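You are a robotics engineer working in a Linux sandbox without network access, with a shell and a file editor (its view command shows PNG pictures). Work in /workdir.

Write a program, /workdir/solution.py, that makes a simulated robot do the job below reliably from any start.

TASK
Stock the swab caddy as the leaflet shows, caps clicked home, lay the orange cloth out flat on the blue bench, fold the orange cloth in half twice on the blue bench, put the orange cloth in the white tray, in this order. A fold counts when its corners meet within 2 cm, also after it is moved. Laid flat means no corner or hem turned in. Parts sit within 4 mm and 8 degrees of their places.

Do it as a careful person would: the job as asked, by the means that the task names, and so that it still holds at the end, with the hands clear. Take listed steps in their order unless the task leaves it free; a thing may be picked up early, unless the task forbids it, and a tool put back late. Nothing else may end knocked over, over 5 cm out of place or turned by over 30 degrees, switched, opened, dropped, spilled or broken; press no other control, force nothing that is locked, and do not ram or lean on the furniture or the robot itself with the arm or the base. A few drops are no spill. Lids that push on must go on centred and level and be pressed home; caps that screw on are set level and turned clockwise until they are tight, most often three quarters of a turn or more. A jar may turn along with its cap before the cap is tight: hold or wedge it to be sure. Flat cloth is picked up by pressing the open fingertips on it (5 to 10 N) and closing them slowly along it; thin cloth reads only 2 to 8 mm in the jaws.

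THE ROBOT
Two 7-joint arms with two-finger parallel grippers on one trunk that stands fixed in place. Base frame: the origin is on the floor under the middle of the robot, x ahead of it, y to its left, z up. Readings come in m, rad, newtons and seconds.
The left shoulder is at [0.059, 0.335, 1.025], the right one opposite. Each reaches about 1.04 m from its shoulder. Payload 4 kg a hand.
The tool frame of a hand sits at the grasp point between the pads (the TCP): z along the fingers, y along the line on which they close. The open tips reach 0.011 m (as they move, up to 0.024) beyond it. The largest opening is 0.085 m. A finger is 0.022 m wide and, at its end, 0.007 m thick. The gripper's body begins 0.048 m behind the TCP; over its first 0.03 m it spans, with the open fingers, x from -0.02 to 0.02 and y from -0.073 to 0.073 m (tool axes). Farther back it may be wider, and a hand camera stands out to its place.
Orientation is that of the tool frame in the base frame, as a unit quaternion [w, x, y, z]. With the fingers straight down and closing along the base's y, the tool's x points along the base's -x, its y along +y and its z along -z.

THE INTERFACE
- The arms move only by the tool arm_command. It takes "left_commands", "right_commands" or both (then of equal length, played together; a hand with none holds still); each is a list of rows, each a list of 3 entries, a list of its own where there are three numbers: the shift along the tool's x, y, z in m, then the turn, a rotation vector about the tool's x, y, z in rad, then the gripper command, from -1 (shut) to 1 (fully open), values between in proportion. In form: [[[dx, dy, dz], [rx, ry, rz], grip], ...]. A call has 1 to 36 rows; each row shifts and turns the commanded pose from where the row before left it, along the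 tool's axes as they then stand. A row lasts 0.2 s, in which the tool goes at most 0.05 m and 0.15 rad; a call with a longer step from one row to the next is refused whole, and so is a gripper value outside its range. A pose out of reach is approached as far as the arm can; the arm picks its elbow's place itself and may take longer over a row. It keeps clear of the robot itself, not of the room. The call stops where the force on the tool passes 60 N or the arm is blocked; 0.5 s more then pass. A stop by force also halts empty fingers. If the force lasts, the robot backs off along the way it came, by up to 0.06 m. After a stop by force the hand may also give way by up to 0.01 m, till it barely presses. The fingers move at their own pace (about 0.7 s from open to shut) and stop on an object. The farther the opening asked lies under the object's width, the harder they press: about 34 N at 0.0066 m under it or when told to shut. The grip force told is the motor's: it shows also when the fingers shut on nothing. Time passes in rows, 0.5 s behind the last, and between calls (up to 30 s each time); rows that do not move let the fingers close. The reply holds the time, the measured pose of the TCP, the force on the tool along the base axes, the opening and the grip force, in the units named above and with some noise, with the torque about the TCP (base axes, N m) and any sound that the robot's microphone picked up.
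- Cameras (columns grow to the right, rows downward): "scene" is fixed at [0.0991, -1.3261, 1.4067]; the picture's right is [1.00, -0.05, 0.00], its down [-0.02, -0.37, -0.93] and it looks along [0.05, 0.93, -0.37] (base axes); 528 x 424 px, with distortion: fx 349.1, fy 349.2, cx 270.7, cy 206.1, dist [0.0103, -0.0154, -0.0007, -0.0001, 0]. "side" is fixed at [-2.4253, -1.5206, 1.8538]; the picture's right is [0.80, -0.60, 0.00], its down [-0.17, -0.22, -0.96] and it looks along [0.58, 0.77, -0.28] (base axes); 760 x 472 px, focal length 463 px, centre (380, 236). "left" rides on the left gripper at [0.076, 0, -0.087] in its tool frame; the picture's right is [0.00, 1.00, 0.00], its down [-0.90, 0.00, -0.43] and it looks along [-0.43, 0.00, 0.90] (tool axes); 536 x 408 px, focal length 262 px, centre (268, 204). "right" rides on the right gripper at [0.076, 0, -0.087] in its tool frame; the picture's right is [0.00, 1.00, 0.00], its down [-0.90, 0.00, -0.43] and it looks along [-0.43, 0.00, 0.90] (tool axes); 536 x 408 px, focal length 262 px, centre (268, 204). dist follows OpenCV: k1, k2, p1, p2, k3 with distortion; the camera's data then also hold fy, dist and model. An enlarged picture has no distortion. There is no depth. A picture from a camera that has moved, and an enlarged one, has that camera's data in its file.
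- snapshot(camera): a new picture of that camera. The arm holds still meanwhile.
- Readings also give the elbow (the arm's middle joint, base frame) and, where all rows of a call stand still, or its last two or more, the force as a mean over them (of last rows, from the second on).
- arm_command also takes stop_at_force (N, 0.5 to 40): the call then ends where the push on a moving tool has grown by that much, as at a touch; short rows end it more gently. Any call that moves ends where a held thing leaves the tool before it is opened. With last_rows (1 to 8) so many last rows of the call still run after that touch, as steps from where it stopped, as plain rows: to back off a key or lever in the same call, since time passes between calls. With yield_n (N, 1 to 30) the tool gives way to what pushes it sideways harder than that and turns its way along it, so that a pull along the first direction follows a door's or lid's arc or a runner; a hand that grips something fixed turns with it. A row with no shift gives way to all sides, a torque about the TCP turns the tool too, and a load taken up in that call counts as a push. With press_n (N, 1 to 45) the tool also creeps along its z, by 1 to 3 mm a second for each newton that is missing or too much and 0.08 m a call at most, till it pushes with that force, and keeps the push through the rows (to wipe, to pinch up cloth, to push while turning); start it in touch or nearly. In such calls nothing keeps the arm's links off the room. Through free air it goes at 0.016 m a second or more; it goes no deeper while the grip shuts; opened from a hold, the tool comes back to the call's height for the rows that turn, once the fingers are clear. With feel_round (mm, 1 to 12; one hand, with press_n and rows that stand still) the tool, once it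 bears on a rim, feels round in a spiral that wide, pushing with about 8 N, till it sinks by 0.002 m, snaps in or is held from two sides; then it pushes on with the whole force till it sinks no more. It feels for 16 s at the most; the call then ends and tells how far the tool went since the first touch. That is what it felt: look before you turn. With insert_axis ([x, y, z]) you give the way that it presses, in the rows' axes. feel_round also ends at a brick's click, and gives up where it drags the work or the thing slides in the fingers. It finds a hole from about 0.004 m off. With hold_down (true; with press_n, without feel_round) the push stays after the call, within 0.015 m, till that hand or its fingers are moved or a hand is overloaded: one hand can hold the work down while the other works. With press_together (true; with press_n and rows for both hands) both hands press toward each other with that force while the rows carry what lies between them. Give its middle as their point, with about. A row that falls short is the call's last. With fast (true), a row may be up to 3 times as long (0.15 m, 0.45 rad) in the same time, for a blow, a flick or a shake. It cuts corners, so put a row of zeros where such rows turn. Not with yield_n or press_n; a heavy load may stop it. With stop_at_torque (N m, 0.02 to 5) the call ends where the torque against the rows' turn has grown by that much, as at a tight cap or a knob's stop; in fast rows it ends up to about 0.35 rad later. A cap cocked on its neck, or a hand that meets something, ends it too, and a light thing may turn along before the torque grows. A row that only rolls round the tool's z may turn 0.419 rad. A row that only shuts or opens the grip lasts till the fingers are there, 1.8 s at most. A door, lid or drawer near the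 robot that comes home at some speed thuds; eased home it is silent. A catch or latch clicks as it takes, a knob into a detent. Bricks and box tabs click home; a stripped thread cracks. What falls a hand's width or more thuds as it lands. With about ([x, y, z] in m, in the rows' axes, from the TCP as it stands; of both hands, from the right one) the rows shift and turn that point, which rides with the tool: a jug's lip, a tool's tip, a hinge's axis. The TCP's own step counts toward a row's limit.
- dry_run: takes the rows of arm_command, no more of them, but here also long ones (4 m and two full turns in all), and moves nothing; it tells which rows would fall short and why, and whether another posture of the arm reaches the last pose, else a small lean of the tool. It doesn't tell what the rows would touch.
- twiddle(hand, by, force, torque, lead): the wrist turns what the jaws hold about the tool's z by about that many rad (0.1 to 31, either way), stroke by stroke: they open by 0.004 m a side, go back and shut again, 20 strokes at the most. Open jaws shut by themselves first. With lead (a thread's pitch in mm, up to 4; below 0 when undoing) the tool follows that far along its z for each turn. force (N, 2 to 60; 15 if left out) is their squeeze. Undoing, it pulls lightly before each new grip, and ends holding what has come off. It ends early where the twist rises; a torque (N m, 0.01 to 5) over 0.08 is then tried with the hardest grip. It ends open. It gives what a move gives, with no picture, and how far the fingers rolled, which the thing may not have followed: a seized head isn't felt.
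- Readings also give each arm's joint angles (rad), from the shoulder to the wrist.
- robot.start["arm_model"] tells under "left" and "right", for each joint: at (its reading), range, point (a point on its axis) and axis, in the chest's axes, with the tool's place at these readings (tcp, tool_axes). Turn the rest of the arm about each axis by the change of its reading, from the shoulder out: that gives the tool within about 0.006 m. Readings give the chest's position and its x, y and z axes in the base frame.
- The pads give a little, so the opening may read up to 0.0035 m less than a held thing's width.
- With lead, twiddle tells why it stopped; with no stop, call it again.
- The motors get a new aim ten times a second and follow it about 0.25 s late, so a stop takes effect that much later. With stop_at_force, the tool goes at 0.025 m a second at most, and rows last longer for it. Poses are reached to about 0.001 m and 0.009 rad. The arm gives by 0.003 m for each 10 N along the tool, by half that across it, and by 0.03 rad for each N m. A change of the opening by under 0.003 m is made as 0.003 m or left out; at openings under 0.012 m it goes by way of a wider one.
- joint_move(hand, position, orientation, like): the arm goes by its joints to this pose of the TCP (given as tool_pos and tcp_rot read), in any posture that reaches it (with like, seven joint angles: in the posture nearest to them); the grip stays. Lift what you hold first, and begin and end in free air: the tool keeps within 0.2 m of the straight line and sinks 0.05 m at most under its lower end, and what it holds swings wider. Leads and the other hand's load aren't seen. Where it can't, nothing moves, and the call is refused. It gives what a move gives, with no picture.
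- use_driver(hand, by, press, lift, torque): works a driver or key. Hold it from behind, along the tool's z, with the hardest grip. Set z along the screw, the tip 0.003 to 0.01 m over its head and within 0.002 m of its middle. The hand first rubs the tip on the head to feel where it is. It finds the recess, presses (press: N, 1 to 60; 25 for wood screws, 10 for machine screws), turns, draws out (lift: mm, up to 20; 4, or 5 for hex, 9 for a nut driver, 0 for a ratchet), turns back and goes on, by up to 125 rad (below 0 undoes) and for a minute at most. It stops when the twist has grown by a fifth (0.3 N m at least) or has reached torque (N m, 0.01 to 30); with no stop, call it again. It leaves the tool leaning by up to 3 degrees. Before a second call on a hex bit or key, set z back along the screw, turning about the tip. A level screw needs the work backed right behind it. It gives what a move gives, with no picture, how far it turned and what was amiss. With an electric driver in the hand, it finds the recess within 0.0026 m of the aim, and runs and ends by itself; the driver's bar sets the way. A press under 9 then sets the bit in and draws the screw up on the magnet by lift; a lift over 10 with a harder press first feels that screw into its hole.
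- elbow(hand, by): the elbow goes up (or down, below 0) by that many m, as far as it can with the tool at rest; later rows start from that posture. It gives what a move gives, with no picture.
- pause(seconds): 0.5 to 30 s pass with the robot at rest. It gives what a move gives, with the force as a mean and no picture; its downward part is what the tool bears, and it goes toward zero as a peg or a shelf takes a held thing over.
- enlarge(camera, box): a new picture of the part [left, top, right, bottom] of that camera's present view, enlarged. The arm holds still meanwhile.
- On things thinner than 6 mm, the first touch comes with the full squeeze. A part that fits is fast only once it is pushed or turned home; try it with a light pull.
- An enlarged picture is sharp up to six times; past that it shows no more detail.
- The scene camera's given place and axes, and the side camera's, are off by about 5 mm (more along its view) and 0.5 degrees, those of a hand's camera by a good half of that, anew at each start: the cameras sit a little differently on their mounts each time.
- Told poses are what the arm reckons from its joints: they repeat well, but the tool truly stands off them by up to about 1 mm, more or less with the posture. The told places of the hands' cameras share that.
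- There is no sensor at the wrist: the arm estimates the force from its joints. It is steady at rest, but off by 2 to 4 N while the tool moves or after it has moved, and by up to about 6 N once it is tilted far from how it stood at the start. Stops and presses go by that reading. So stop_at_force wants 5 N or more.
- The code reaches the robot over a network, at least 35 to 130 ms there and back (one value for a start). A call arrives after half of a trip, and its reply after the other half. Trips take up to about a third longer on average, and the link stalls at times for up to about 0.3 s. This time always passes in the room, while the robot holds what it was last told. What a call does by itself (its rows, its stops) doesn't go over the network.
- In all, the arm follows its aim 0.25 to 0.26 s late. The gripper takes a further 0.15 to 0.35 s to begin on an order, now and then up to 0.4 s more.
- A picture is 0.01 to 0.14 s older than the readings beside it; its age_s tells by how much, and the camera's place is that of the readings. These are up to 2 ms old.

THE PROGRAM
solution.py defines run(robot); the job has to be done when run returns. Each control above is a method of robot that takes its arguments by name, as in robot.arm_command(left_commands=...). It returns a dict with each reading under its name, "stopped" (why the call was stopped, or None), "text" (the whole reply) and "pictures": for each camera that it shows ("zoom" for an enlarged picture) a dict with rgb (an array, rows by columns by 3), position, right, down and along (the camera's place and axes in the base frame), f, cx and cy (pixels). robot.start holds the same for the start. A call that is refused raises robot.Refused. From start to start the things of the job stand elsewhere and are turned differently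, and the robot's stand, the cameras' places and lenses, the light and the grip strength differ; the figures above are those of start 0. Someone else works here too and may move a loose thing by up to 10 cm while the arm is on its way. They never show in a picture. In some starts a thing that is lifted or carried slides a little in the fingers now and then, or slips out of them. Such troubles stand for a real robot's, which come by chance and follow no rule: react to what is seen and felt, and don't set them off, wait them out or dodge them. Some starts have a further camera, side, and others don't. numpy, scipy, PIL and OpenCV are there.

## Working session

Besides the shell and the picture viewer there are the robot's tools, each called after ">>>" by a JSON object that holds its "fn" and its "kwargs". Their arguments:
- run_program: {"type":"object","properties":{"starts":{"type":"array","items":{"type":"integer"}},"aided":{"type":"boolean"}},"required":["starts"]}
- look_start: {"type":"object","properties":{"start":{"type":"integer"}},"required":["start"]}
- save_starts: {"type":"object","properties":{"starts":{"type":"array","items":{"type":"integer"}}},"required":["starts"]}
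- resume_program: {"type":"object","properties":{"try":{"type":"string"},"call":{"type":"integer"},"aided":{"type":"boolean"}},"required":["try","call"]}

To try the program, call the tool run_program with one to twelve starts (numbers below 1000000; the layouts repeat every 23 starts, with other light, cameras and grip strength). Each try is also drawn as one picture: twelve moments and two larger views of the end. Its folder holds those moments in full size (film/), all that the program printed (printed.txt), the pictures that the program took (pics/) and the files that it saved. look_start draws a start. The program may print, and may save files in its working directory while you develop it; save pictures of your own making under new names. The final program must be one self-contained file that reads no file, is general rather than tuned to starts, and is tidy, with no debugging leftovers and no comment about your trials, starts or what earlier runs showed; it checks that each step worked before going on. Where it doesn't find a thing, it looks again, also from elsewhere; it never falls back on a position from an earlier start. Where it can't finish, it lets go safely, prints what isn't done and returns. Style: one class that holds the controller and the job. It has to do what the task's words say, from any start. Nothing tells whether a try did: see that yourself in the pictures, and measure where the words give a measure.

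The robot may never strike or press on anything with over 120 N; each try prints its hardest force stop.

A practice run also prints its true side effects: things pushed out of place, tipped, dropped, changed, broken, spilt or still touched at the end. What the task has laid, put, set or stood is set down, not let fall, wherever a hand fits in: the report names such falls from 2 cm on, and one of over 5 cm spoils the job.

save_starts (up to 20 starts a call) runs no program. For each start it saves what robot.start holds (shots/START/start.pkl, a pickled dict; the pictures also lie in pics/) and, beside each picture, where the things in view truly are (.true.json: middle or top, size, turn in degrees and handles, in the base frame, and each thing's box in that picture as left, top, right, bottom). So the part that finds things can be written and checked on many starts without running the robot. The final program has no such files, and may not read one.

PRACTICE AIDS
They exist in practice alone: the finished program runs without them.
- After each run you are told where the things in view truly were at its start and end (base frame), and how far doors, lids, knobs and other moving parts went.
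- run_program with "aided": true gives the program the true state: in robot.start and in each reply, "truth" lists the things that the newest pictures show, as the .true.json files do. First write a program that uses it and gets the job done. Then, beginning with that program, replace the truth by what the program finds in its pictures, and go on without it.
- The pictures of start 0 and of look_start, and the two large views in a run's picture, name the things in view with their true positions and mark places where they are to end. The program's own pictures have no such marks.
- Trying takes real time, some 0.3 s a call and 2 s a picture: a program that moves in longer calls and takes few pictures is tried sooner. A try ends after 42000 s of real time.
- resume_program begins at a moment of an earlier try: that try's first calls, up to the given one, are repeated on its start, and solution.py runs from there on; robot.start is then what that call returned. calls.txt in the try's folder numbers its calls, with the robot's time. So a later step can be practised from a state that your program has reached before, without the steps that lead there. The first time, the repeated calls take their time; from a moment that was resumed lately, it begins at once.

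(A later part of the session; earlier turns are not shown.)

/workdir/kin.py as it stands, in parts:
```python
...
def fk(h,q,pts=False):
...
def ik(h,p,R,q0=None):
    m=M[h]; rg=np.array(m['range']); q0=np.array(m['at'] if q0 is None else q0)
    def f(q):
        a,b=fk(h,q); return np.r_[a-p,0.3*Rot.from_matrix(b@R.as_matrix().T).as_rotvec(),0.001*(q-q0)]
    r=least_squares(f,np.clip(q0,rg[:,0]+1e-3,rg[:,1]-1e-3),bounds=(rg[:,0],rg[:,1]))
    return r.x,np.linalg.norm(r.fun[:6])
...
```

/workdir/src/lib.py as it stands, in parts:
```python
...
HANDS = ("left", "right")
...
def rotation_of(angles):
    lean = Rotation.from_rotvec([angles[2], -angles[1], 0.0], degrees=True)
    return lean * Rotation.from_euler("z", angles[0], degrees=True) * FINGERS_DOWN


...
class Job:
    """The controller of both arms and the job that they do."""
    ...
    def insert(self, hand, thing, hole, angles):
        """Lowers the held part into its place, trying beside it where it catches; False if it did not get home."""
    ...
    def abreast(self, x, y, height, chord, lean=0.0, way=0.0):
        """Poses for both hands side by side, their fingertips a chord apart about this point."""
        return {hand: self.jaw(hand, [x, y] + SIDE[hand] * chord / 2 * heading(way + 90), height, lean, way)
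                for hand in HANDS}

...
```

```bash
cd /workdir && cat x_cl.py; echo ------; cat x1.py; echo ------; cat x2.py; echo -----; cat r.sh; echo ----; cat kin.py; echo; cat ed.py; cat tl.py
```

```text
def C(job, tag='', snap=None):
    if snap: job.robot.snapshot(camera=snap)
    for t in job.robot.truth or []:
        if t['name']=='orange cloth':
            note('TRUE',tag,str(np.round(np.array(t['own_corners'])*1000-[0,0,740]).astype(int).tolist()).replace(' ',''),'open',t['lies_open'],'top',round(t['top_z']*1000-740), {k:v for k,v in t.items() if k not in ('name','centre','corners','top_z','own_corners','lies_open','box')} or '')
            return np.array(t['own_corners'])
def adopt(job):
    for h in HANDS: job.opening[h]=job.state[h+'_opening'] if job.state[h+'_grip_force']<5 else 0.0
    job.bench=0.74
def shot(job,hand,target,radius,tag):
    _STACK.append(tag); v=job.look(hand,np.array(target),radius); _STACK.pop(); return C(job,tag)
def pairs(c,P):
    note('PAIRS',*['%.0f/%.0f'%(1000*length((c[i]-c[j])[:2]),1000*length(c[i]-c[j])) for i,j in P])
def sides(job,c,tag,ks):
    job.park(*HANDS)
    for k in ks:
        h='right' if c[k][1]<0 else 'left'; a=attitude(-40*SIDE[h],50); tg=at_height(c[k],0.75)
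        job.move(h,within_reach(h,viewpoint(tg,a,0.3,130),a)); shot(job,h,tg,0.06,tag); job.park(h)
def pretend(job,stocked=True):
    job.bench=0.74; job.caddy=np.array([.81,.29,.782,0.]); job.stocked=list(LEAFLET) if stocked else []; job.holders=[(np.array([-0.21,-0.086]),0.076),(np.array([-0.21,-0.032]),0.076)]
def after_see(o,job):
    C(job,'seen')
    if o is not None:
        b=fit_rectangle(o); note('NOTE area %.3f'%(area_of(o)/0.09),'sides',np.round(1000*length(b-np.roll(b,-1,0))),'gaps',np.round([1000*length(o-q).min() for q in b]),'front %.3f lane %.3f'%(job.front,job.lane()))
DEV.update(after_see_cloth=after_see, after_stretch=lambda r,job: note('NOTE chord',r))
DEV.update(after_see_beside=lambda o,job,h: C(job,'beside'), after_fold=lambda r,job,f: pairs(C(job),ALL if f else ALL[:2]), quiet={'jaw','reach','draw','lift','note_tray','release'})
ALL=[(0,1),(2,3),(0,3),(1,2),(0,2),(1,3)]
def sc(job,tag,box=[350,165,450,265]):
    _STACK.append(tag); job.robot.enlarge(camera='scene',box=box); _STACK.pop(); return C(job,tag)
------
def main(job):
    pretend(job,False); adopt(job)
    job.fold(0); job.fold(1); job.put_away(); job.park(*HANDS); job.move('right',(at_height(job.tray[:2]-[0.12,0],1.05),attitude(0,18))); _STACK.append('end'); job.look('right'); pairs(C(job,'end'),ALL)
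DEV.update(main=main,first=94)
------
DEV['joints']=1
-----
#!/bin/bash
# r.sh run cols scale [from to keys]
grep -h -E "${G:-SHORT|STOP|TRUE|DEV|PAIRS|Error|NOTE|line |< pinch |Unfin}" runs/$1*/log.txt | sed -E 's/^ +//; s/  +/ /g' | cut -c1-${W:-130}; python3 sh.py "$@"
----
import numpy as np,pickle
from scipy.spatial.transform import Rotation as Rot
from scipy.optimize import least_squares
from base import *
d=pickle.load(open('/workdir/shots/0/start.pkl','rb'))
M=d['arm_model']; C=np.array(d['chest position'])
def fk(h,q,pts=False):
    m=M[h]; R=np.eye(3); t=np.zeros(3); P=[]
    for i in range(7):
        a=np.array(m['axis'][i]); a/=np.linalg.norm(a); p=np.array(m['point'][i])
        P.append(R@p+t+C)
        Ri=Rot.from_rotvec(a*(q[i]-m['at'][i])).as_matrix()
        t=R@(p-Ri@p)+t; R=R@Ri
    pos=R@np.array(m['tcp'])+t+C; Rt=R@np.array(m['tool_axes']).T
    return (pos,Rt,P) if pts else (pos,Rt)
def ik(h,p,R,q0=None):
    m=M[h]; rg=np.array(m['range']); q0=np.array(m['at'] if q0 is None else q0)
    def f(q):
        a,b=fk(h,q); return np.r_[a-p,0.3*Rot.from_matrix(b@R.as_matrix().T).as_rotvec(),0.001*(q-q0)]
    r=least_squares(f,np.clip(q0,rg[:,0]+1e-3,rg[:,1]-1e-3),bounds=(rg[:,0],rg[:,1]))
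    return r.x,np.linalg.norm(r.fun[:6])
if __name__=='__main__':
    p,R,P=fk('left',M['left']['at'],True); print(p,R,[np.linalg.norm(P[i+1]-P[i]) for i in range(6)],np.linalg.norm(p-P[5]),P[1])

def sub(f,a,b):
    s=open('src/'+f).read(); assert s.count(a)==1,(f,s.count(a),a); open('src/'+f,'w').write(s.replace(a,b))
def between(f,a,b,new):
    s=open('src/'+f).read(); i=s.index(a); j=s.index(b,i+1) if b else len(s); open('src/'+f,'w').write(s[:i]+new+s[j:])
import sys,pickle,glob,time; sys.path.insert(0,'src')
from lib import *
np.set_printoptions(precision=1,suppress=True,linewidth=190)
def ld(f):
    d=pickle.load(open(f,'rb')); d['view']=view_of(d['pic'],d['job']['mount'][d['cam']] if d['cam'] in HANDS else np.zeros(6)); return d
def sheet(ims,cols,scale=1,out='v/m.png'):
    h=max(i.shape[0] for i in ims); w=max(i.shape[1] for i in ims); ims=[np.pad(i,((0,h-i.shape[0]),(0,w-i.shape[1]),(0,0))) for i in ims]
    ims+=[np.zeros_like(ims[0])]*(-len(ims)%cols)
    M=np.vstack([np.hstack(ims[i:i+cols]) for i in range(0,len(ims),cols)])
    cv2.imwrite(out,cv2.resize(M[...,::-1],None,fx=scale,fy=scale,interpolation=cv2.INTER_AREA))
def label(im,t):
    im=im.copy(); cv2.putText(im,t,(3,16),0,0.55,(0,0,0),3); cv2.putText(im,t,(3,16),0,0.55,(255,255,0),1); return im
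def hide_caddy(v,m,caddy=np.array([.81,.29,.782,0])):
    pts=np.concatenate([from_caddy(caddy,grid([-.045,.045],[-.105,.105]))+dz*UP for dz in (0.005,-0.036)]); m=np.uint8(m)
    cv2.fillConvexPoly(m,cv2.convexHull(np.int32(project(v,pts))),0); return m
def draw_corners(v,o,cs,z=0.742,truth=None):
    im=v.rgb.copy(); cv2.polylines(im,[np.int32(project(v,at_height(o,z)))],True,(255,0,255),1)
    for c in cs:
        p=np.int32(project(v,at_height(c.tip,z))); cv2.line(im,p,np.int32(project(v,at_height(c.tip+0.02*c.inward,z))),(0,0,255),1)
        cv2.putText(im,'%.0f'%c.angle,p+[-10,-4],0,0.45,(0,0,0),1)
    for t in truth or []:
        for k,q in enumerate(t.get('own_corners',[])):
            p=np.int32(project(v,q)); cv2.circle(im,p,3,(255,0,0),-1); cv2.putText(im,str(k),p+[4,12],0,0.45,(200,0,0),1)
    return im
```

```bash
cd /workdir && cat src/5_stock.py
```

```text
    # ------------------------------------------------------------ finding the caddy and its parts

    def find_caddy(self, hand):
        """Finds the caddy, feels its height and calibrates the hand's camera on its edges."""
        for y in (0.3, 0.05, 0.55):
            self.move(hand, ([0.6, y * SIDE[hand], 1.04], attitude(0, 20)))
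            view = self.look(hand)
            self.caddy = rough_caddy(view, np.arange(0.66, 0.9, 0.015))
            if self.caddy is not None:
                break
        else:
            raise Unfinished("the caddy was not found")
        pictures = [view.picture] + self.circle_caddy(hand, 22)
        self.caddy, self.mount[hand], _ = fit_caddy(pictures, self.caddy, self.mount[hand], True, True)
        angles = attitude(self.caddy[3], 20)
        edge = rotation_of(angles).apply([-0.011, 0, fingertip_depth(0)])
        spot = from_caddy(self.caddy, [-0.018, 0.028]) - edge
        self.opening[hand] = 0.0
        self.travel(hand, spot + 0.03 * UP, angles, self.caddy[2] + 0.15)
        if self.feel(hand, spot - 0.025 * UP, angles):
            raise Unfinished("the caddy was not felt where it was seen")
        self.caddy[2] = self.pose(hand)[0][2] + edge[2]
        self.caddy, self.mount[hand], _ = fit_caddy(pictures, self.caddy, self.mount[hand], True)
        self.bench = self.caddy[2] - CADDY_HEIGHT - BOARD_THICKNESS
        self.shift(hand, 0.03 * UP)

    def circle_caddy(self, hand, lean):
        """Three pictures of the caddy, between which the hand turns its camera round."""
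        toward = bearing(self.caddy[:3] - shoulder(hand))
        pictures = []
        for spin in (80, 0, -80):
            angles = attitude(toward + SIDE[hand] * spin, lean, toward)
            self.move(hand, (viewpoint(self.caddy[:3], angles, 0.27, 120), angles))
            pictures.append(self.look(hand, self.caddy[:3], 0.12).picture)
        return pictures

    def calibrate(self, hand):
        """Calibrates a further hand's camera on the caddy."""
        _, mount, share = fit_caddy(self.circle_caddy(hand, 36), self.caddy, self.mount[hand], True)
        if share > 0.3:
            self.mount[hand] = mount
        self.park(hand)

    def track_caddy(self, view, hand):
        """Corrects the caddy's pose from a picture, and with it what stands on its board; False if it is unclear."""
        caddy, _, share = fit_caddy([view.picture], self.caddy, self.mount[hand])
        if share < 0.3:
            rough = rough_caddy(view, [self.caddy[2]])
            if rough is not None:
                caddy, _, share = fit_caddy([view.picture], rough, self.mount[hand])
        if share < 0.3:
            return False
        for thing in self.loose:
            thing.foot = at_height(from_caddy(caddy, to_caddy(self.caddy, thing.foot)), thing.foot[2])
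        self.caddy = caddy
        return True

    def seat(self, kind, hole):
        """Where a part's foot is once it is home."""
        return from_caddy(self.caddy, HOLES[hole]) + (PARTS[kind].seat - HOLE_DEPTH) * UP

    def survey(self, hand, aside=0.0):
        """Looks from three sides for the parts that are not in the caddy yet."""
        middle = from_caddy(self.caddy, BOARD_MIDDLE) + [-0.025, aside, 0]
        self.opening[hand] = FULL_OPENING
        views = []
        for tilt in (0, 25, -25):
            angles = np.array([0.0, 16.0, tilt])
            self.travel(hand, viewpoint(middle, angles, 0.38, 135), angles, self.bench + 0.2)
            views.append(self.look(hand, middle, 0.19))
        if not aside:
            self.track_caddy(views[0], hand)
            self.grey = board_grey(views[0], self.caddy)
        spots = on_ground(self.caddy, middle[:2] + grid(np.arange(-0.16, 0.2, 0.003), np.arange(-0.24, 0.24, 0.003)))
        spots = spots[(np.abs(to_caddy(self.caddy, spots)) > np.add(CADDY_HALF, 0.005)).any(1)]
        for view in views:
            self.tell_colours(view)
            for image in view.maps.values():
                image *= above_fingers(view)
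            for kind, hole in self.stocked:
                blank_out(view, kind, self.seat(kind, hole), UP)
        self.loose = []
        for kind in PARTS:
            for _ in range(sum(step[0] == kind and step not in self.stocked for step in LEAFLET)):
                trials = [find_part(views, kind, spots, lying) for lying in (False, True)]
                thing = max(trials, key=lambda trial: trial.score - 0.1 * trial.lying)
                if thing.score > 0.35:
                    self.loose.append(thing)
                    for view in views:
                        blank_out(view, kind, thing.foot, thing.axis)
        self.holders = self.holders or [(to_caddy(self.caddy, thing.foot), PARTS[thing.kind].holder)
                                        for thing in self.loose if PARTS[thing.kind].holder and not thing.lying]

    def tell_colours(self, view):
        """Gives a picture its colour maps, allowing for its exposure."""
        ground = view.rgb[..., 1][above_fingers(view) & ~yellow_mask(view.rgb)]
        exposure = np.clip(np.median(ground) / self.grey[1], 0.75, 1.1) if len(ground) else 1.0
        view.maps = colour_maps(view, self.grey * exposure)

    def locate(self, hand, kind):
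        """A loose part of this kind: the one last seen, else one found on the board or beside it."""
        for aside in (None, 0.0, -0.25, 0.2):
            if aside is not None:
                self.survey(hand, aside)
            things = [thing for thing in self.loose if thing.kind == kind]
            if things:
                return max(things, key=lambda thing: thing.foot[1])
        raise Unfinished(f"the {kind} was not found")

    def sight(self, hand, thing):
        """Corrects a part's pose from close by; False if it is no longer there."""
        part = PARTS[thing.kind]
        if thing.lying:
            view = self.look(hand, thing.foot + part.length / 2 * thing.axis, part.length / 2 + 0.015)
            self.tell_colours(view)
            middle = thing.foot + sum(part.bands[0][:2]) / 2 * thing.axis
            spots = on_ground(self.caddy, middle[:2] + grid(*[np.arange(-0.01, 0.0101, 0.002)] * 2))
            found = find_part([view], thing.kind, spots, True)
            if found.score < 0.5 or found.axis @ thing.axis < 0.9:
                return False
            thing.foot, thing.axis = found.foot, found.axis
            return True
        view = self.look(hand, thing.foot + part.length * UP, part.width / 2 + 0.016)
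        foot = find_rim(view, thing.kind, thing.foot, 0.008)
        thing.foot = thing.foot if foot is None else foot
        return foot is not None

    def is_home(self, hand, kind, hole):
        """Whether the part is seen in its place in the caddy."""
        seat, angles = self.seat(kind, hole), attitude(0, 20)
        top = seat + PARTS[kind].length * UP
        self.travel(hand, viewpoint(top, angles, 0.19, 120), angles, self.bench + 0.18)
        view = self.look(hand, top - 0.015 * UP, 0.04)
        if PARTS[kind].rims:
            return find_rim(view, kind, seat, 0.005) is not None
        self.tell_colours(view)
        return find_part([view], kind, seat + at_height(grid([-0.002, 0.002], [-0.002, 0.002]), 0.0), False).score > 0.3

    # ------------------------------------------------------------ stocking the caddy

    def obstacles(self, but=None):
        """What stands on the bench, as upright cylinders: rows of x, y, radius and top."""
        ground = self.caddy[2] - CADDY_HEIGHT
        rows = [np.r_[self.caddy[:2], 5.0, ground - 0.008]]
        rows += [np.r_[from_caddy(self.caddy, [0, y])[:2], 0.042, self.caddy[2]] for y in np.linspace(-0.07, 0.07, 5)]
        standing = [(kind, self.seat(kind, hole)) for kind, hole in self.stocked]
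        for thing in self.loose:
            part = PARTS[thing.kind]
            if thing is but:
                continue
            if thing.lying:
                rows += [np.r_[(thing.foot + t * thing.axis)[:2], part.width / 2, thing.foot[2] + part.width / 2]
                         for t in np.linspace(0, part.length, 8)]
            else:
                standing.append((thing.kind, thing.foot))
        rows += [np.r_[foot[:2], PARTS[kind].width / 2, foot[2] + PARTS[kind].length] for kind, foot in standing]
        rows += [np.r_[from_caddy(self.caddy, spot)[:2], 0.012, ground + top] for spot, top in self.holders]
        if self.tray is not None:
            rim = grid(*[np.linspace(-1, 1, 15)] * 2)
            rows += [np.r_[x, y, 0.003, z] for x, y, z in from_caddy(self.tray, rim[np.abs(rim).max(1) == 1] * TRAY_HALF)]
        return np.array(rows)

    def hold_position(self, thing, foot, axis, angles):
        """The TCP position for holding a part that has this foot and axis."""
        part = PARTS[thing.kind]
        beyond = min(0.012, part.width / 2 - 0.0035) if thing.lying else 0.012
        return foot + part.grasp * axis - rotation_of(angles).apply(UP) * (fingertip_depth(part.width) - beyond)

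    def room(self, hand, thing, foot, axis, angles, opening, obstacles):
        """How good a hold is, in mm: its clearance as far as that matters, less what it lacks in reach."""
        position = self.hold_position(thing, foot, axis, angles)
        others = obstacles[(length(obstacles[:, :2] - foot[:2]) > 0.006) | (obstacles[:, 2] > 0.03)]
        free = clearance(rotation_of(angles).apply(hand_points(opening)) + position, others)
        beyond = max(overreach(hand, position + rise * UP, angles) for rise in (0.0, 0.03 if thing.lying else 0.12))
        return 1000 * (min(free, 0.004) - 0.004 - 2 * max(beyond, 0.0))

    def plan_transfer(self, hand, thing, seat, obstacles):
        """The hand's attitudes for taking and for seating a part, or None if no hold is free and within reach."""
        width = PARTS[thing.kind].width
        spins = self.caddy[3] + np.arange(-90, 91, 10)
        if thing.lying:
            takes = [(lean, spin_along(thing.axis), lean - 90) for lean in (80, 70, 60)]
        else:
            takes = [(lean, spin, lean) for lean in (20, 25, 30) for spin in spins]
        puts = {(lean, spin): self.room(hand, thing, seat, UP, attitude(spin, lean), width + 0.007, obstacles)
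                for lean in {take[0] for take in takes}
                for spin in (self.caddy[3:] if thing.kind == "brush" else spins)}
        best_value, best = -np.inf, None
        for lean, spin, slant in takes:
            take = self.room(hand, thing, thing.foot, thing.axis, attitude(spin, slant), width + 0.012, obstacles)
            for (put_lean, put_spin), put in puts.items():
                value = take + put - abs(slant) / 3 - abs(put_spin) / 30 - abs(put_spin - spin) / 4 * (not thing.lying)
                if put_lean == lean and min(take, put) > -5 and value > best_value:
                    best_value, best = value, (attitude(spin, slant), attitude(put_spin, lean))
        return best

    def take(self, hand, thing, angles):
        """Comes down on a part in stages, looking again at each, and grips it; False if that failed."""
        part = PARTS[thing.kind]

        def hold(rise=0.0):
            turn = (bearing(thing.axis) - angles[0] + 180) % 360 - 180 if thing.lying else 0.0
            aligned = attitude(angles[0] + turn, angles[1:] @ heading(angles[0]))
            return self.hold_position(thing, thing.foot, thing.axis, aligned) + rise * UP, aligned

        self.opening[hand] = part.width + 0.012
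        over = self.bench + 0.16
        if thing.lying:
            lookout = attitude(angles[0], 15, 0)
            self.travel(hand, viewpoint(thing.foot + part.length / 2 * thing.axis, lookout, 0.24, 150), lookout, over)
            if not self.sight(hand, thing):
                return False
            self.move(hand, within_reach(hand, *hold(over - hold()[0][2])))
            rises = [0.03, 0.0]
        else:
            self.travel(hand, *hold(over - hold()[0][2]), over)
            if not self.sight(hand, thing):
                return False
            rises = [rise for rise in (part.length - part.grasp + 0.03, 0.0) if hold(rise)[0][2] < over - 0.02]
        for rise in rises:
            self.move(hand, (at_height(hold()[0], self.pose(hand)[0][2]), self.pose(hand)[1]))
            self.feel(hand, *hold(rise))
            if self.pose(hand)[0][2] > hold(rise + 0.006)[0][2]:
                return False
            if (rise or not thing.lying) and not self.sight(hand, thing):
                return False
        if not thing.lying:
            self.move(hand, hold())
        self.set_opening([hand], 0.0)
        self.note_grip(hand, thing.foot, thing.axis)
        return self.holds(hand, thing.kind)

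    def holds(self, hand, kind):
        return -0.005 < self.state[hand + "_opening"] - PARTS[kind].width < 0.003

    def note_grip(self, hand, foot, axis):
        """Remembers how the held part sits in the tool frame."""
        position, angles = self.pose(hand)
        self.held = rotation_of(angles).inv().apply([foot - position, axis])

    def carry(self, hand, thing, foot, angles):
        """Carries the held part's foot to a place, no higher than its way needs; False if it was lost."""
        here, now = self.pose(hand)
        position = foot - rotation_of(angles).apply(self.held[0])
        obstacles = self.obstacles(thing)
        points = np.r_[hand_points(PARTS[thing.kind].width), body_points(thing.kind, *self.held)]
        for over in np.arange(max(here[2] + 0.02, position[2]), here[2] + 0.3, 0.005):
            way = [within_reach(hand, at_height(here, over), now), within_reach(hand, at_height(position, over), angles)]
            if all(clearance(rotation_of(pose[3:]).apply(points) + pose[:3], obstacles) > 0.008
                   for pose in np.linspace(np.concatenate(way[0]), np.concatenate(way[1]), 16)):
                break
        self.move(hand, (here + 0.012 * UP, now), *way, (position, angles), step=0.025)
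        return self.holds(hand, thing.kind)

    def set_down(self, hand, thing, foot, angles):
        """Sets the held part down with its foot here and lets go."""
        if self.carry(hand, thing, foot + (PARTS[thing.kind].holder * (not thing.lying) + 0.01) * UP, angles):
            self.feel(hand, foot - rotation_of(angles).apply(self.held[0]) - 0.015 * UP, angles)
        self.let_go(hand, thing.kind)

    def let_go(self, hand, kind):
        """Opens just enough to free the part and withdraws."""
        self.set_opening([hand], max(PARTS[kind].width + 0.007, self.opening[hand]))
        position, angles = self.pose(hand)
        position = position + 0.02 * UP - 0.03 * rotation_of(angles).apply(UP) * (length(angles[1:]) > 45)
        self.move(hand, (position, angles), within_reach(hand, at_height(position, self.bench + 0.18), angles))

    def bring_nearer(self, hand, thing, seat):
        """Lays a lying part at a free spot from which it can be stood up in the caddy."""
        part, obstacles = PARTS[thing.kind], self.obstacles(thing)
        slant = max((0, 10, -10, 20, -20, 30, -30, 40, -40), key=lambda lean: self.room(
            hand, thing, thing.foot, thing.axis, attitude(spin_along(thing.axis), lean), part.width + 0.012, obstacles))
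        axis, angles = at_height(heading(self.caddy[3]), 0.0), attitude(self.caddy[3], slant)
        spots = from_caddy(self.caddy, grid([-0.16, -0.13], np.arange(-0.2, 0.21, 0.01)))
        for spot in spots[np.argsort(length(spots - thing.foot))]:
            ends = on_ground(self.caddy, body_points(thing.kind, spot - part.grasp * axis, axis, margin=0.003))
            laid = SimpleNamespace(kind=thing.kind, axis=axis, lying=True,
                                   foot=at_height(spot - part.grasp * axis, ends[0, 2] + part.width / 2))
            if (np.ptp(ends[:, 2]) == 0 and clearance(ends, obstacles[1:]) > 0.005
                    and self.room(hand, laid, laid.foot, axis, angles, part.width + 0.007, obstacles) > -3
                    and self.plan_transfer(hand, laid, seat, obstacles)):
                if self.take(hand, thing, attitude(spin_along(thing.axis), slant)):
                    self.set_down(hand, thing, laid.foot, angles)
                return
        raise Unfinished(f"there is no room to take the {thing.kind}")

    def aim(self, hand, thing, hole, angles):
        """From beside its hole, the pose that seats the held part, by what the camera shows of both."""
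        part, seat = PARTS[thing.kind], self.seat(thing.kind, hole)
        if not thing.lying:
            self.track_caddy(self.look(hand), hand)
            seat = self.seat(thing.kind, hole)
            position, now = self.pose(hand)
            top = position + rotation_of(now).apply(self.held[0] + part.length * self.held[1])
            view = self.look(hand, (top + seat + (part.mouth - part.seat) * UP) / 2, 0.04)
            self.note_grip(hand, *find_held(view, thing.kind, top - part.length * UP, at_height(heading(now[0]), 0.0)))
            host = find_rim(view, part.host, self.seat(part.host, hole), 0.004) if part.host else None
            seat = seat if host is None else at_height(host, seat[2])
        upright = Rotation.from_rotvec(np.cross(rotation_of(angles).apply(self.held[1]), UP)) * rotation_of(angles)
        return seat - upright.apply(self.held[0]), attitude_of(upright)

    def insert(self, hand, thing, hole, angles):
        """Lowers the held part into its place, trying beside it where it catches; False if it did not get home."""
        part = PARTS[thing.kind]
        depth = part.mouth - part.seat
        beside = (depth + 0.012) * UP - at_height(0.018 * heading(angles[0]), 0.0)
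        self.clicked = False
        for nudge in 0.001 * np.array([(0, 0), (0, 0), (1.5, 0), (-1.5, 0), (0, 1.5), (0, -1.5), (3, 0), (-3, 0)]):
            if not self.carry(hand, thing, self.seat(thing.kind, hole) + beside, angles):
                return False
            home, upright = self.aim(hand, thing, hole, angles)
            home[:2] += nudge
            for _ in range(2):
                self.move(hand, (home + (depth + 0.012) * UP, upright))
            for force in (TOUCH_FORCE, 11):
                if self.pose(hand)[0][2] > home[2] + 0.003:
                    self.feel(hand, home - 0.025 * UP, upright, force)
            if thing.lying and self.pose(hand)[0][2] > home[2] + depth / 2:
                self.play({hand: [self.row(hand)] * 3}, press_n=8, feel_round=5,
                          insert_axis=rotation_of(upright).inv().apply(-UP).tolist())
            if self.pose(hand)[0][2] < home[2] + depth / 2:
                if not part.host or self.press_home(hand) or self.pose(hand)[0][2] < home[2] + 0.001:
                    return True
            self.move(hand, (at_height(self.pose(hand)[0], home[2] + depth + 0.012), upright), step=0.015)
        return False

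    def press_home(self, hand):
        """Pushes the held cap straight down, giving way sideways, till it clicks; False if it did not."""
        to_tool = rotation_of(self.pose(hand)[1]).inv()
        pushed = np.zeros(3)
        while not self.clicked and pushed[2] > -0.05 and self.state[hand + "_force"][2] < 48:
            push = at_height(np.clip(0.0005 * np.array(self.state[hand + "_force"][:2]), -0.003, 0.003), -0.007)
            if not self.play({hand: [self.row(hand, to_tool.apply(push)), self.row(hand), self.row(hand)]}):
                return self.clicked
            pushed += push
        self.play({hand: [self.row(hand, to_tool.apply(-pushed / 4))] * 4})
        return self.clicked

    def stock_part(self, hand, kind, hole):
        """One attempt at one step of the leaflet; True if the part is then seen in its place."""
        thing = self.locate(hand, kind)
        plan = self.plan_transfer(hand, thing, self.seat(kind, hole), self.obstacles(thing))
        done = False
        if plan is not None:
            taken = self.take(hand, thing, plan[0])
            if taken and not self.insert(hand, thing, hole, plan[1]) and self.holds(hand, kind):
                self.set_down(hand, thing, thing.foot, plan[0])
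            else:
                self.let_go(hand, kind)
                done = taken and self.is_home(hand, kind, hole)
        elif thing.lying:
            self.bring_nearer(hand, thing, self.seat(kind, hole))
        self.loose = [other for other in self.loose if done and other is not thing]
        return done

    def stock_caddy(self):
        hand = "left"
        self.get_ready(hand)
        self.find_caddy(hand)
        for kind, hole in LEAFLET:
            if not any(self.stock_part(hand, kind, hole) for _ in range(6)):
                raise Unfinished(f"the {kind} is not home in the caddy")
            self.stocked.append((kind, hole))
```

```bash
cd /workdir && ls runs | tail -12; grep -E "Q\[|> (fold|comb|grip_edge|take_hem|present)" runs/051*/log.txt | sed -E 's/^ +//; s/F\[[^]]*\]//g; s/  +/ /g; s/op [0-9.]+//g' | cut -c1-210 | tail -42; python3 -c "
import pickle,numpy as np
np.set_printoptions(precision=3,suppress=True)
d=pickle.load(open('shots/0/start.pkl','rb'))
for h in ('left','right'):
    m=d['arm_model'][h]
    print(h,np.array(m['range']).tolist())
"
```

```text
040_start7
041_start1
042_start1
043_start1
044_start1
045_start1
046_start1
047_start1
048_start1
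049_start1
050_start1
051_start1
#111 t263.7 l [0.5987, 0.0735, 0.7655]  r [0.5912, -0.1259, 0.7656]  press_n=6 Q[ 0.3 1. -0.4 1.2 0.4 1. -0.7] Q[ 0.2 1. -0.4 1.4 0.4 0.9 -0.7]
#112 t264.7 l [0.5815, 0.0744, 0.7657]  r [0.5805, -0.1252, 0.7645]  press_n=6 Q[ 0.3 1. -0.4 1.3 0.4 0.9 -0.7] Q[ 0.2 0.9 -0.4 1.4 0.4 0.9 -0.7]
#113 t266.3 l [0.5797, 0.0755, 0.8214]  r [0.5799, -0.1244, 0.8235]  Q[ 0.3 0.9 -0.4 1.3 0.3 1. -0.7] Q[ 0.2 0.8 -0.4 1.4 0.3 1. -0.6]
#114 t268.5 l [0.5804, 0.0753, 0.9598]  r [0.5804, -0.1243, 0.9595]  Q[ 0.3 0.8 -0.4 1.1 0.3 1.4 -0.6] Q[ 0.1 0.7 -0.4 1.2 0.3 1.3 -0.6]
#115 t271.0 l [0.48, 0.3, 1.0201]  Q[-0.3 0.2 -0.5 1.8 0.1 1. -0.2]
#116 t273.2 r [0.4796, -0.3002, 1.0194]  Q[-0.3 0.2 -0.5 1.8 0.1 1. -0.2]
#117 t275.4 r [0.5901, -0.0288, 1.1094]  Q[ 0.4 0.6 -0.4 1. 0.5 1.4 -0.8]
#120 t277.7 l [0.4802, 0.2998, 1.0201]  r [0.5902, -0.0291, 1.1089]  Q[-0.3 0.2 -0.5 1.8 0.1 1. -0.2] Q[ 0.4 0.6 -0.4 1. 0.5 1.4 -0.8]
#121 t278.5 l [0.4802, 0.2998, 1.0201]  Q[-0.3 0.2 -0.5 1.8 0.1 1. -0.2]
#122 t281.3 r [0.4799, -0.3, 1.0196]  Q[-0.3 0.2 -0.5 1.8 0.1 1. -0.2]
#123 t284.0 l [0.5817, 0.0741, 0.9055]  r [0.5838, -0.127, 0.9057]  Q[ 0.3 0.8 -0.4 1.2 0.3 1.2 -0.7] Q[ 0.1 0.8 -0.4 1.3 0.3 1.2 -0.6]
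#124 t285.9 l [0.5807, 0.0731, 0.7932]  r [0.5851, -0.1283, 0.7935]  Q[ 0.3 0.9 -0.3 1.3 0.3 1. -0.7] Q[ 0.2 0.9 -0.4 1.4 0.4 0.9 -0.6]
#129 t290.1 l [0.5802, 0.072, 0.7705]  r [0.5847, -0.1265, 0.7704]  Q[ 0.3 1. -0.3 1.3 0.3 0.9 -0.7] Q[ 0.2 0.9 -0.4 1.4 0.4 0.9 -0.6]
#130 t291.7 l [0.5814, 0.0715, 0.7657]  r [0.5848, -0.1263, 0.7642]  press_n=6 Q[ 0.3 1. -0.3 1.3 0.3 0.9 -0.7] Q[ 0.2 0.9 -0.4 1.4 0.4 0.9 -0.6]
#131 t292.7 l [0.5781, 0.0739, 0.7657]  r [0.578, -0.1252, 0.7644]  press_n=6 Q[ 0.3 1. -0.3 1.3 0.3 0.9 -0.7] Q[ 0.2 0.9 -0.4 1.4 0.4 0.9 -0.6]
#132 t295.0 l [0.5769, 0.0752, 0.8219]  r [0.5774, -0.1245, 0.821]  Q[ 0.3 0.9 -0.3 1.3 0.3 1. -0.7] Q[ 0.2 0.8 -0.4 1.4 0.3 1. -0.6]
#133 t297.2 l [0.5766, 0.0749, 0.9595]  r [0.5764, -0.1242, 0.96]  Q[ 0.3 0.7 -0.4 1.1 0.2 1.4 -0.6] Q[ 0.2 0.7 -0.4 1.2 0.3 1.3 -0.6]
#134 t300.3 l [0.4805, 0.3002, 1.0194]  Q[-0.3 0.2 -0.5 1.8 0.1 1. -0.2]
#135 t302.6 r [0.4798, -0.3004, 1.0198]  Q[-0.3 0.2 -0.5 1.8 0.1 1. -0.2]
#136 t304.8 r [0.5927, -0.0298, 1.1084]  Q[ 0.4 0.6 -0.4 1. 0.4 1.4 -0.8]
#139 t307.6 l [0.4798, 0.2997, 1.0203]  r [0.5922, -0.0295, 1.1084]  Q[-0.3 0.2 -0.5 1.8 0.1 1. -0.2] Q[ 0.4 0.6 -0.4 1. 0.4 1.4 -0.8]
#140 t317.3 l [0.4798, 0.2998, 1.0198]  Q[-0.5 0.2 -0.7 1.8 -2.9 -1. 1.3]
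#141 t328.7 r [0.4801, -0.3, 1.02]  Q[-0.4 0.2 -0.7 1.8 -2.9 -1. 1.3]
#142 t330.7 l [0.4738, 0.1066, 0.9243]  r [0.4732, -0.1581, 0.923]  Q[ 0.1 0.5 -0.6 1.8 -2.7 -0.9 0.6] Q[ 0. 0.4 -0.6 1.8 -2.7 -0.8 0.7]
#143 t334.2 l [0.4599, 0.1064, 0.8171]  r [0.4607, -0.1579, 0.8173]  Q[ 0.8 0.7 -0. 2.4 -1. -0.8 -1.5] Q[ 0.6 0.7 -0.2 2.5 -0.8 -0.9 -1.5]
> grip_edge {left:0.1066 right:-0.1582}
#148 t338.2 l [0.4605, 0.1058, 0.7532]  r [0.4601, -0.158, 0.7544]  Q[ 0.9 1.1 -0.1 2.4 -0.9 -1.2 -1.8] Q[ 0.6 1.2 -0.3 2.5 -0.8 -1.5 -1.7]
#149 t339.4 l [0.4992, 0.1069, 0.7548]  r [0.4989, -0.1583, 0.7535]  Q[ 0.8 1. -0. 2.3 -0.8 -1.1 -1.8] Q[ 0.5 1.1 -0.3 2.4 -0.7 -1.4 -1.6]
#150 t341.6 l [0.4846, 0.1065, 0.7557]  r [0.4849, -0.1577, 0.7549]  Q[ 0.9 1. -0. 2.4 -0.8 -1.2 -1.8] Q[ 0.6 1.1 -0.3 2.5 -0.7 -1.5 -1.7]
#151 t343.5 l [0.5119, 0.1071, 0.8589]  r [0.5126, -0.1584, 0.859]  Q[ 0.9 0.5 0.2 2.2 -1.2 -0.4 -1.1] Q[ 0.4 0.5 -0.2 2.3 -1.1 -0.6 -1. ]
#152 t347.4 l [0.5014, 0.107, 1.0928]  r [0.5029, -0.1566, 1.0929]  Q[ 0.3 0.3 -0.3 1.4 -2.9 -1.2 0.9] Q[-0.1 0.3 -0.7 1.5 -2.8 -1.2 0.9]
> comb 0.2647 -0.025
#153 t349.2 l [0.3952, 0.1079, 1.0942]  r [0.3957, -0.1571, 1.0943]  Q[ 0.3 0.2 -0.4 1.5 -3. -1.4 0.9] Q[-0.1 0.2 -0.8 1.6 -3. -1.4 0.9]
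#154 t353.0 l [0.3951, 0.1074, 0.8644]  r [0.3959, -0.1589, 0.8638]  Q[ 0.4 0.5 -0.4 2. -2.8 -0.7 0.6] Q[ 0.1 0.4 -0.6 2.1 -2.7 -0.7 0.6]
#155 t355.6 l [0.5062, 0.1075, 0.8438]  r [0.5053, -0.157, 0.8435]  Q[ 0.2 0.7 -0.4 1.7 -2.7 -0.8 0.7] Q[ 0. 0.7 -0.6 1.8 -2.6 -0.8 0.7]
#156 t357.6 l [0.6248, 0.1077, 0.8428]  r [0.624, -0.1563, 0.8441]  Q[ 0.2 0.8 -0.4 1.3 -2.7 -0.9 0.9] Q[ 0. 0.8 -0.5 1.4 -2.6 -0.9 0.9]
#157 t359.8 l [0.7774, 0.1081, 0.8524]  r [0.7784, -0.1577, 0.8516]  Q[ 0.2 1. -0.3 1.1 -2.6 -0.8 0.9] Q[ 0.1 1. -0.4 1.1 -2.4 -0.8 0.9]
#158 t361.1 l [0.7271, 0.1071, 0.8823]  r [0.7272, -0.1581, 0.8818]  Q[ 0.3 0.8 -0.3 1.3 -2.6 -0.7 0.8] Q[ 0.1 0.8 -0.4 1.3 -2.4 -0.7 0.8]
#159 t362.5 l [0.6661, 0.107, 0.8808]  r [0.6664, -0.1569, 0.8812]  Q[ 0.4 0.7 -0.1 1.6 -2.4 -0.5 0.5] Q[ 0.2 0.7 -0.3 1.7 -2.3 -0.5 0.5]
#160 t364.5 l [0.6074, 0.1076, 0.8435]  r [0.6067, -0.1563, 0.8438]  Q[ 1.1 0.8 0.7 2. -2.2 0.1 0. ] Q[ 1.1 0.8 0.9 2.1 -2.2 0.3 -0. ]
#165 t367.6 l [0.6076, 0.1077, 0.8433]  r [0.6068, -0.1565, 0.8436]  STOP stopped in row 1 (left hand): the arm was blocked (arm near the other Q[ 1.1 0.8 0.7 2. -2.2 0.1 0. ] Q[ 1.1 0.8 0.9 2.1 -2.2 0.3 -0. ]
#166 t368.3 l [0.6076, 0.1077, 0.8433]  r [0.6067, -0.1566, 0.8435]  STOP stopped in row 1 (left hand): the arm was blocked (arm near the other Q[ 1.1 0.8 0.7 2. -2.2 0.1 0. ] Q[ 1.1 0.8 0.9 2.1 -2.2 0.3 -0. ]
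left [[-3.05433, 3.05433], [-2.19911, 2.19911], [-3.05433, 3.05433], [0.03491, 2.53073], [-3.05433, 3.05433], [-2.04204, 2.04204], [-3.05433, 3.05433]]
right [[-3.05433, 3.05433], [-2.19911, 2.19911], [-3.05433, 3.05433], [0.03491, 2.53073], [-3.05433, 3.05433], [-2.04204, 2.04204], [-3.05433, 3.05433]]
```

```bash
cd /workdir && cat > simik.py <<'E'
import sys; sys.path.insert(0,'src')
from kin import fk, ik, M, Rot
from lib import *
np.set_printoptions(precision=2,suppress=True,linewidth=190)
def jac(h,q):
    p,R=fk(h,q); J=np.zeros((6,7))
    for i in range(7):
        d=q.copy(); d[i]+=1e-5; a,b=fk(h,d); J[:3,i]=(a-p)/1e-5; J[3:,i]=Rot.from_matrix(b@R.T).as_rotvec()/1e-5
    return p,R,J
def go(h,q,a,b,n=30,k=0.0,q0=None):
    worst=9
    for t in np.linspace(0,1,n)[1:]:
        P=a[0]+(b[0]-a[0])*t; Rg=rotation_of(a[1]+(b[1]-a[1])*t).as_matrix()
        for it in range(3):
            p,R,J=jac(h,q); e=np.r_[P-p,Rot.from_matrix(Rg@R.T).as_rotvec()]
            Jp=J.T@np.linalg.inv(J@J.T+1e-5*np.eye(6)); q=q+Jp@e
            if k and it==0: q=q+(np.eye(7)-Jp@J)@(k*(q0-q))
        worst=min(worst,abs(q[5]))
    return q,worst
class R0: start={}
job=Job(R0); job.bench=0.74; job.front=0.507; job.facing=1
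if __name__=='__main__':
    pts=[(0.12,0.08,8),(0.28,0.09,25),(0.23,0.12,25),(0.17,0.12,30),(0.115,0.085,40),(0.08,0.045,50),(0.06,0.014,55)]
    for h,q0 in (('left',[0.2,0.8,-0.4,1.3,-2.7,-0.9,0.9]),('right',[0,0.8,-0.5,1.4,-2.6,-0.9,0.9])):
        P=[job.abreast(0.507+x,-0.025,z,0.265,l)[h] for x,z,l in pts]
        q,e=ik(h,P[0][0],rotation_of(P[0][1]),q0); print(h,q,e)
        for a,b in zip(P,P[1:]):
            q,w=go(h,q,a,b); print(q,round(w,2),fk(h,q,True)[2][3])
E
python3 simik.py
```

```text
left [ 0.2   0.84 -0.38  1.33 -2.71 -0.93  0.88] 1.4690563583653446e-07
[ 0.24  0.98 -0.28  1.06 -2.58 -0.78  0.88] 0.78 [0.4  0.25 1.26]
[ 0.25  0.83 -0.27  1.26 -2.58 -0.73  0.81] 0.73 [0.36 0.26 1.31]
[ 0.38  0.68 -0.12  1.6  -2.45 -0.48  0.56] 0.48 [0.31 0.24 1.35]
[ 1.06  0.77  0.73  1.99 -2.3   0.12  0.06] 0.0 [0.21 0.08 1.32]
[ 1.39  1.15  1.08  2.21 -2.73  0.54  0.1 ] 0.14 [ 0.14 -0.05  1.19]
[ 1.5   1.37  1.07  2.27 -2.95  0.65  0.06] 0.54 [ 0.1  -0.08  1.1 ]
right [ 0.05  0.83 -0.5   1.4  -2.61 -0.91  0.87] 2.7876534715353844e-07
[ 0.1   0.96 -0.4   1.14 -2.47 -0.75  0.87] 0.75 [ 0.4  -0.3   1.27]
[ 0.1   0.82 -0.4   1.33 -2.47 -0.71  0.8 ] 0.71 [ 0.36 -0.31  1.31]
[ 0.21  0.66 -0.24  1.67 -2.33 -0.45  0.53] 0.45 [ 0.31 -0.28  1.36]
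[ 1.04  0.78  0.85  2.07 -2.24  0.28  0.07] 0.01 [ 0.22 -0.08  1.32]
[ 1.29  1.16  1.09  2.3  -2.74  0.71  0.19] 0.3 [0.18 0.04 1.19]
[ 1.38  1.38  1.05  2.37 -2.99  0.85  0.16] 0.71 [0.15 0.07 1.1 ]
```

```bash
cd /workdir && cat > simik2.py <<'E'
from simik import *
def elbow(h,q,by):
    z0=fk(h,q,True)[2][3][2]; P,Rg=fk(h,q)
    for _ in range(400):
        p,R,J=jac(h,q); n=np.linalg.svd(J)[2][-1]
        z=fk(h,q,True)[2][3][2]
        if (z-z0-by)*np.sign(by)>=0: break
        if (fk(h,q+0.01*n,True)[2][3][2]-z)*by<0: n=-n
        e=np.r_[P-p,Rot.from_matrix(Rg@R.T).as_rotvec()]
        q=q+0.02*n+np.linalg.pinv(J)@e
    return q
def trial(pts,chord,q0s,y=-0.025,hands=HANDS,verbose=True):
    out={}
    for h,q0 in zip(HANDS,q0s):
        if h not in hands: continue
        a=None; rows=[]
        for pt in pts:
            if not isinstance(pt,tuple): q=elbow(h,q,pt); w=abs(q[5])
            else:
                b=job.abreast(0.507+pt[0],y,pt[1],chord,pt[2])[h]
                if a is None: q,e=ik(h,b[0],rotation_of(b[1]),q0); w=abs(q[5])
                else: q,w=go(h,q,a,b,12)
                a=b
            rows.append((q.copy(),w,fk(h,q,True)[2][3]))
        out[h]=rows
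    for i,pt in enumerate(pts):
        print(str(pt).ljust(20),*[f'{np.round(out[h][i][0],1)} {out[h][i][1]:.2f} y{out[h][i][2][1]:.2f} z{out[h][i][2][2]:.2f} |' for h in out])
    print()
Q=([0.2,0.8,-0.4,1.3,-2.7,-0.9,0.9],[0,0.8,-0.5,1.4,-2.6,-0.9,0.9])
if __name__=='__main__':
  for chord in (0.265,0.128):
    trial([(0.12,0.08,8),(0.28,0.09,25),(0.23,0.12,25),-0.06,(0.17,0.12,30),(0.115,0.085,40),(0.08,0.045,50),(0.06,0.014,55)],chord,Q)
    trial([(0.12,0.08,8),(0.28,0.12,35),(0.33,0.32,45),(0.3,0.25,50),(0.16,0.1,50),(0.04,0.02,50),(0,0.003,50)],chord,Q)
E
python3 simik2.py | sed 's/  */ /g'
```

```text
(0.12, 0.08, 8) [ 0.2 0.8 -0.4 1.3 -2.7 -0.9 0.9] 0.93 y0.27 z1.31 | [ 0. 0.8 -0.5 1.4 -2.6 -0.9 0.9] 0.91 y-0.32 z1.31 |
(0.28, 0.09, 25) [ 0.2 1. -0.3 1.1 -2.6 -0.8 0.9] 0.78 y0.25 z1.26 | [ 0.1 1. -0.4 1.1 -2.5 -0.8 0.9] 0.75 y-0.30 z1.27 |
(0.23, 0.12, 25) [ 0.3 0.8 -0.3 1.3 -2.6 -0.7 0.8] 0.73 y0.26 z1.31 | [ 0.1 0.8 -0.4 1.3 -2.5 -0.7 0.8] 0.71 y-0.31 z1.31 |
-0.06 [-0. 1. -1. 1.2 -1.9 -1. 0.5] 1.04 y0.35 z1.25 | [-0.2 1. -1. 1.3 -1.9 -1. 0.5] 1.01 y-0.39 z1.25 |
(0.17, 0.12, 30) [-0.1 0.9 -0.9 1.6 -1.8 -0.9 0.2] 0.90 y0.36 z1.29 | [-0.2 0.9 -1. 1.7 -1.7 -0.9 0.2] 0.86 y-0.40 z1.30 |
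(0.115, 0.085, 40) [ 0. 0.8 -0.8 1.9 -1.3 -0.9 -0.5] 0.83 y0.32 z1.31 | [-0.1 0.8 -0.9 2. -1.2 -0.9 -0.5] 0.79 y-0.37 z1.31 |
(0.08, 0.045, 50) [ 0.2 1. -0.7 2.2 -0.9 -1.2 -1. ] 0.90 y0.28 z1.25 | [ 0. 1. -0.8 2.3 -0.8 -1.3 -1. ] 0.90 y-0.33 z1.24 |
(0.06, 0.014, 55) [ 0.3 1.2 -0.7 2.2 -0.8 -1.5 -1.2] 1.24 y0.23 z1.20 | [ 0.1 1.2 -0.7 2.3 -0.7 -1.5 -1.1] 1.29 y-0.30 z1.18 |

(0.12, 0.08, 8) [ 0.2 0.8 -0.4 1.3 -2.7 -0.9 0.9] 0.93 y0.27 z1.31 | [ 0. 0.8 -0.5 1.4 -2.6 -0.9 0.9] 0.91 y-0.32 z1.31 |
(0.28, 0.12, 35) [ 0.3 0.9 -0.1 1.3 -2.5 -0.5 0.7] 0.52 y0.23 z1.30 | [ 0.2 0.8 -0.3 1.4 -2.3 -0.5 0.6] 0.49 y-0.28 z1.31 |
(0.33, 0.32, 45) [ 0.3 0.7 -0.2 1. -2.5 -0.8 0.8] 0.54 y0.26 z1.34 | [ 0.1 0.7 -0.4 1.1 -2.4 -0.7 0.8] 0.51 y-0.30 z1.35 |
(0.3, 0.25, 50) [ 0.5 0.7 0.1 1.4 -2.3 -0.4 0.4] 0.38 y0.22 z1.35 | [ 0.3 0.6 -0.1 1.5 -2.1 -0.3 0.4] 0.35 y-0.26 z1.36 |
(0.16, 0.1, 50) [ 1.2 1. 1.1 2. -2.4 0.4 -0. ] 0.04 y-0.01 z1.24 | [ 1.2 1. 1.1 2.1 -2.4 0.5 0. ] 0.01 y0.00 z1.24 |
(0.04, 0.02, 50) [ 1.5 1.3 1.1 2.3 -2.7 0.6 -0. ] 0.42 y-0.07 z1.14 | [ 1.4 1.3 1.1 2.4 -2.8 0.8 0.1] 0.57 y0.07 z1.13 |
(0, 0.003, 50) [ 1.6 1.3 1.1 2.4 -2.8 0.7 -0.1] 0.63 y-0.08 z1.11 | [ 1.5 1.4 1.1 2.5 -2.9 0.9 0. ] 0.82 y0.08 z1.10 |

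(0.12, 0.08, 8) [ 0.3 0.9 -0.4 1.2 -2.7 -1. 0.8] 1.01 y0.23 z1.29 | [ 0.2 0.9 -0.5 1.3 -2.6 -1. 0.8] 0.97 y-0.28 z1.30 |
(0.28, 0.09, 25) [ 0.4 1. -0.3 0.9 -2.6 -0.9 0.8] 0.88 y0.21 z1.24 | [ 0.2 1. -0.4 1. -2.5 -0.8 0.8] 0.83 y-0.25 z1.25 |
(0.23, 0.12, 25) [ 0.4 0.9 -0.3 1.1 -2.6 -0.8 0.7] 0.83 y0.21 z1.29 | [ 0.2 0.9 -0.4 1.2 -2.5 -0.8 0.7] 0.79 y-0.26 z1.30 |
-0.06 [ 0.1 1.1 -1. 1.1 -1.9 -1.1 0.5] 1.13 y0.30 z1.23 | [-0. 1.1 -1. 1.2 -1.9 -1.1 0.5] 1.09 y-0.34 z1.24 |
(0.17, 0.12, 30) [ 0.1 1. -0.9 1.4 -1.8 -1. 0.1] 1.01 y0.31 z1.27 | [-0. 0.9 -1. 1.5 -1.7 -1. 0.1] 0.96 y-0.35 z1.28 |
(0.115, 0.085, 40) [ 0.2 0.9 -0.8 1.8 -1.4 -1. -0.5] 0.95 y0.28 z1.29 | [ 0.1 0.9 -0.9 1.9 -1.3 -0.9 -0.5] 0.90 y-0.32 z1.29 |
(0.08, 0.045, 50) [ 0.3 1. -0.7 2. -1. -1.2 -0.9] 0.98 y0.22 z1.25 | [ 0.2 1. -0.8 2.1 -0.9 -1.2 -0.9] 0.96 y-0.27 z1.24 |
(0.06, 0.014, 55) [ 0.4 1.1 -0.7 2.1 -0.9 -1.4 -1.1] 1.23 y0.18 z1.20 | [ 0.3 1.2 -0.7 2.2 -0.8 -1.5 -1.1] 1.27 y-0.23 z1.19 |

(0.12, 0.08, 8) [ 0.3 0.9 -0.4 1.2 -2.7 -1. 0.8] 1.01 y0.23 z1.29 | [ 0.2 0.9 -0.5 1.3 -2.6 -1. 0.8] 0.97 y-0.28 z1.30 |
(0.28, 0.12, 35) [ 0.4 0.9 -0.1 1.1 -2.5 -0.6 0.6] 0.63 y0.20 z1.28 | [ 0.3 0.9 -0.2 1.3 -2.3 -0.6 0.6] 0.58 y-0.24 z1.29 |
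(0.33, 0.32, 45) [ 0.4 0.8 -0.2 0.8 -2.5 -0.9 0.8] 0.64 y0.21 z1.32 | [ 0.3 0.8 -0.3 1. -2.4 -0.8 0.8] 0.60 y-0.26 z1.33 |
(0.3, 0.25, 50) [ 0.5 0.7 0. 1.3 -2.3 -0.5 0.4] 0.51 y0.19 z1.33 | [ 0.4 0.7 -0.1 1.4 -2.1 -0.5 0.3] 0.47 y-0.23 z1.35 |
(0.16, 0.1, 50) [ 1.3 1. 1. 1.9 -2.1 0.2 -0.4] 0.04 y-0.02 z1.23 | [ 0.7 0.7 0.2 1.9 -0.9 -0.4 -1.2] 0.14 y-0.14 z1.33 |
(0.04, 0.02, 50) [ 1.6 1.3 1.2 2.1 -2.5 0.4 -0.4] 0.26 y-0.08 z1.12 | [ 0.8 0.9 0. 2.2 -0.8 -0.9 -1.6] 0.48 y-0.10 z1.29 |
(0, 0.003, 50) [ 1.7 1.4 1.1 2.2 -2.5 0.4 -0.4] 0.43 y-0.08 z1.10 | [ 0.9 1. -0. 2.3 -0.8 -1. -1.6] 0.87 y-0.07 z1.27 |
```

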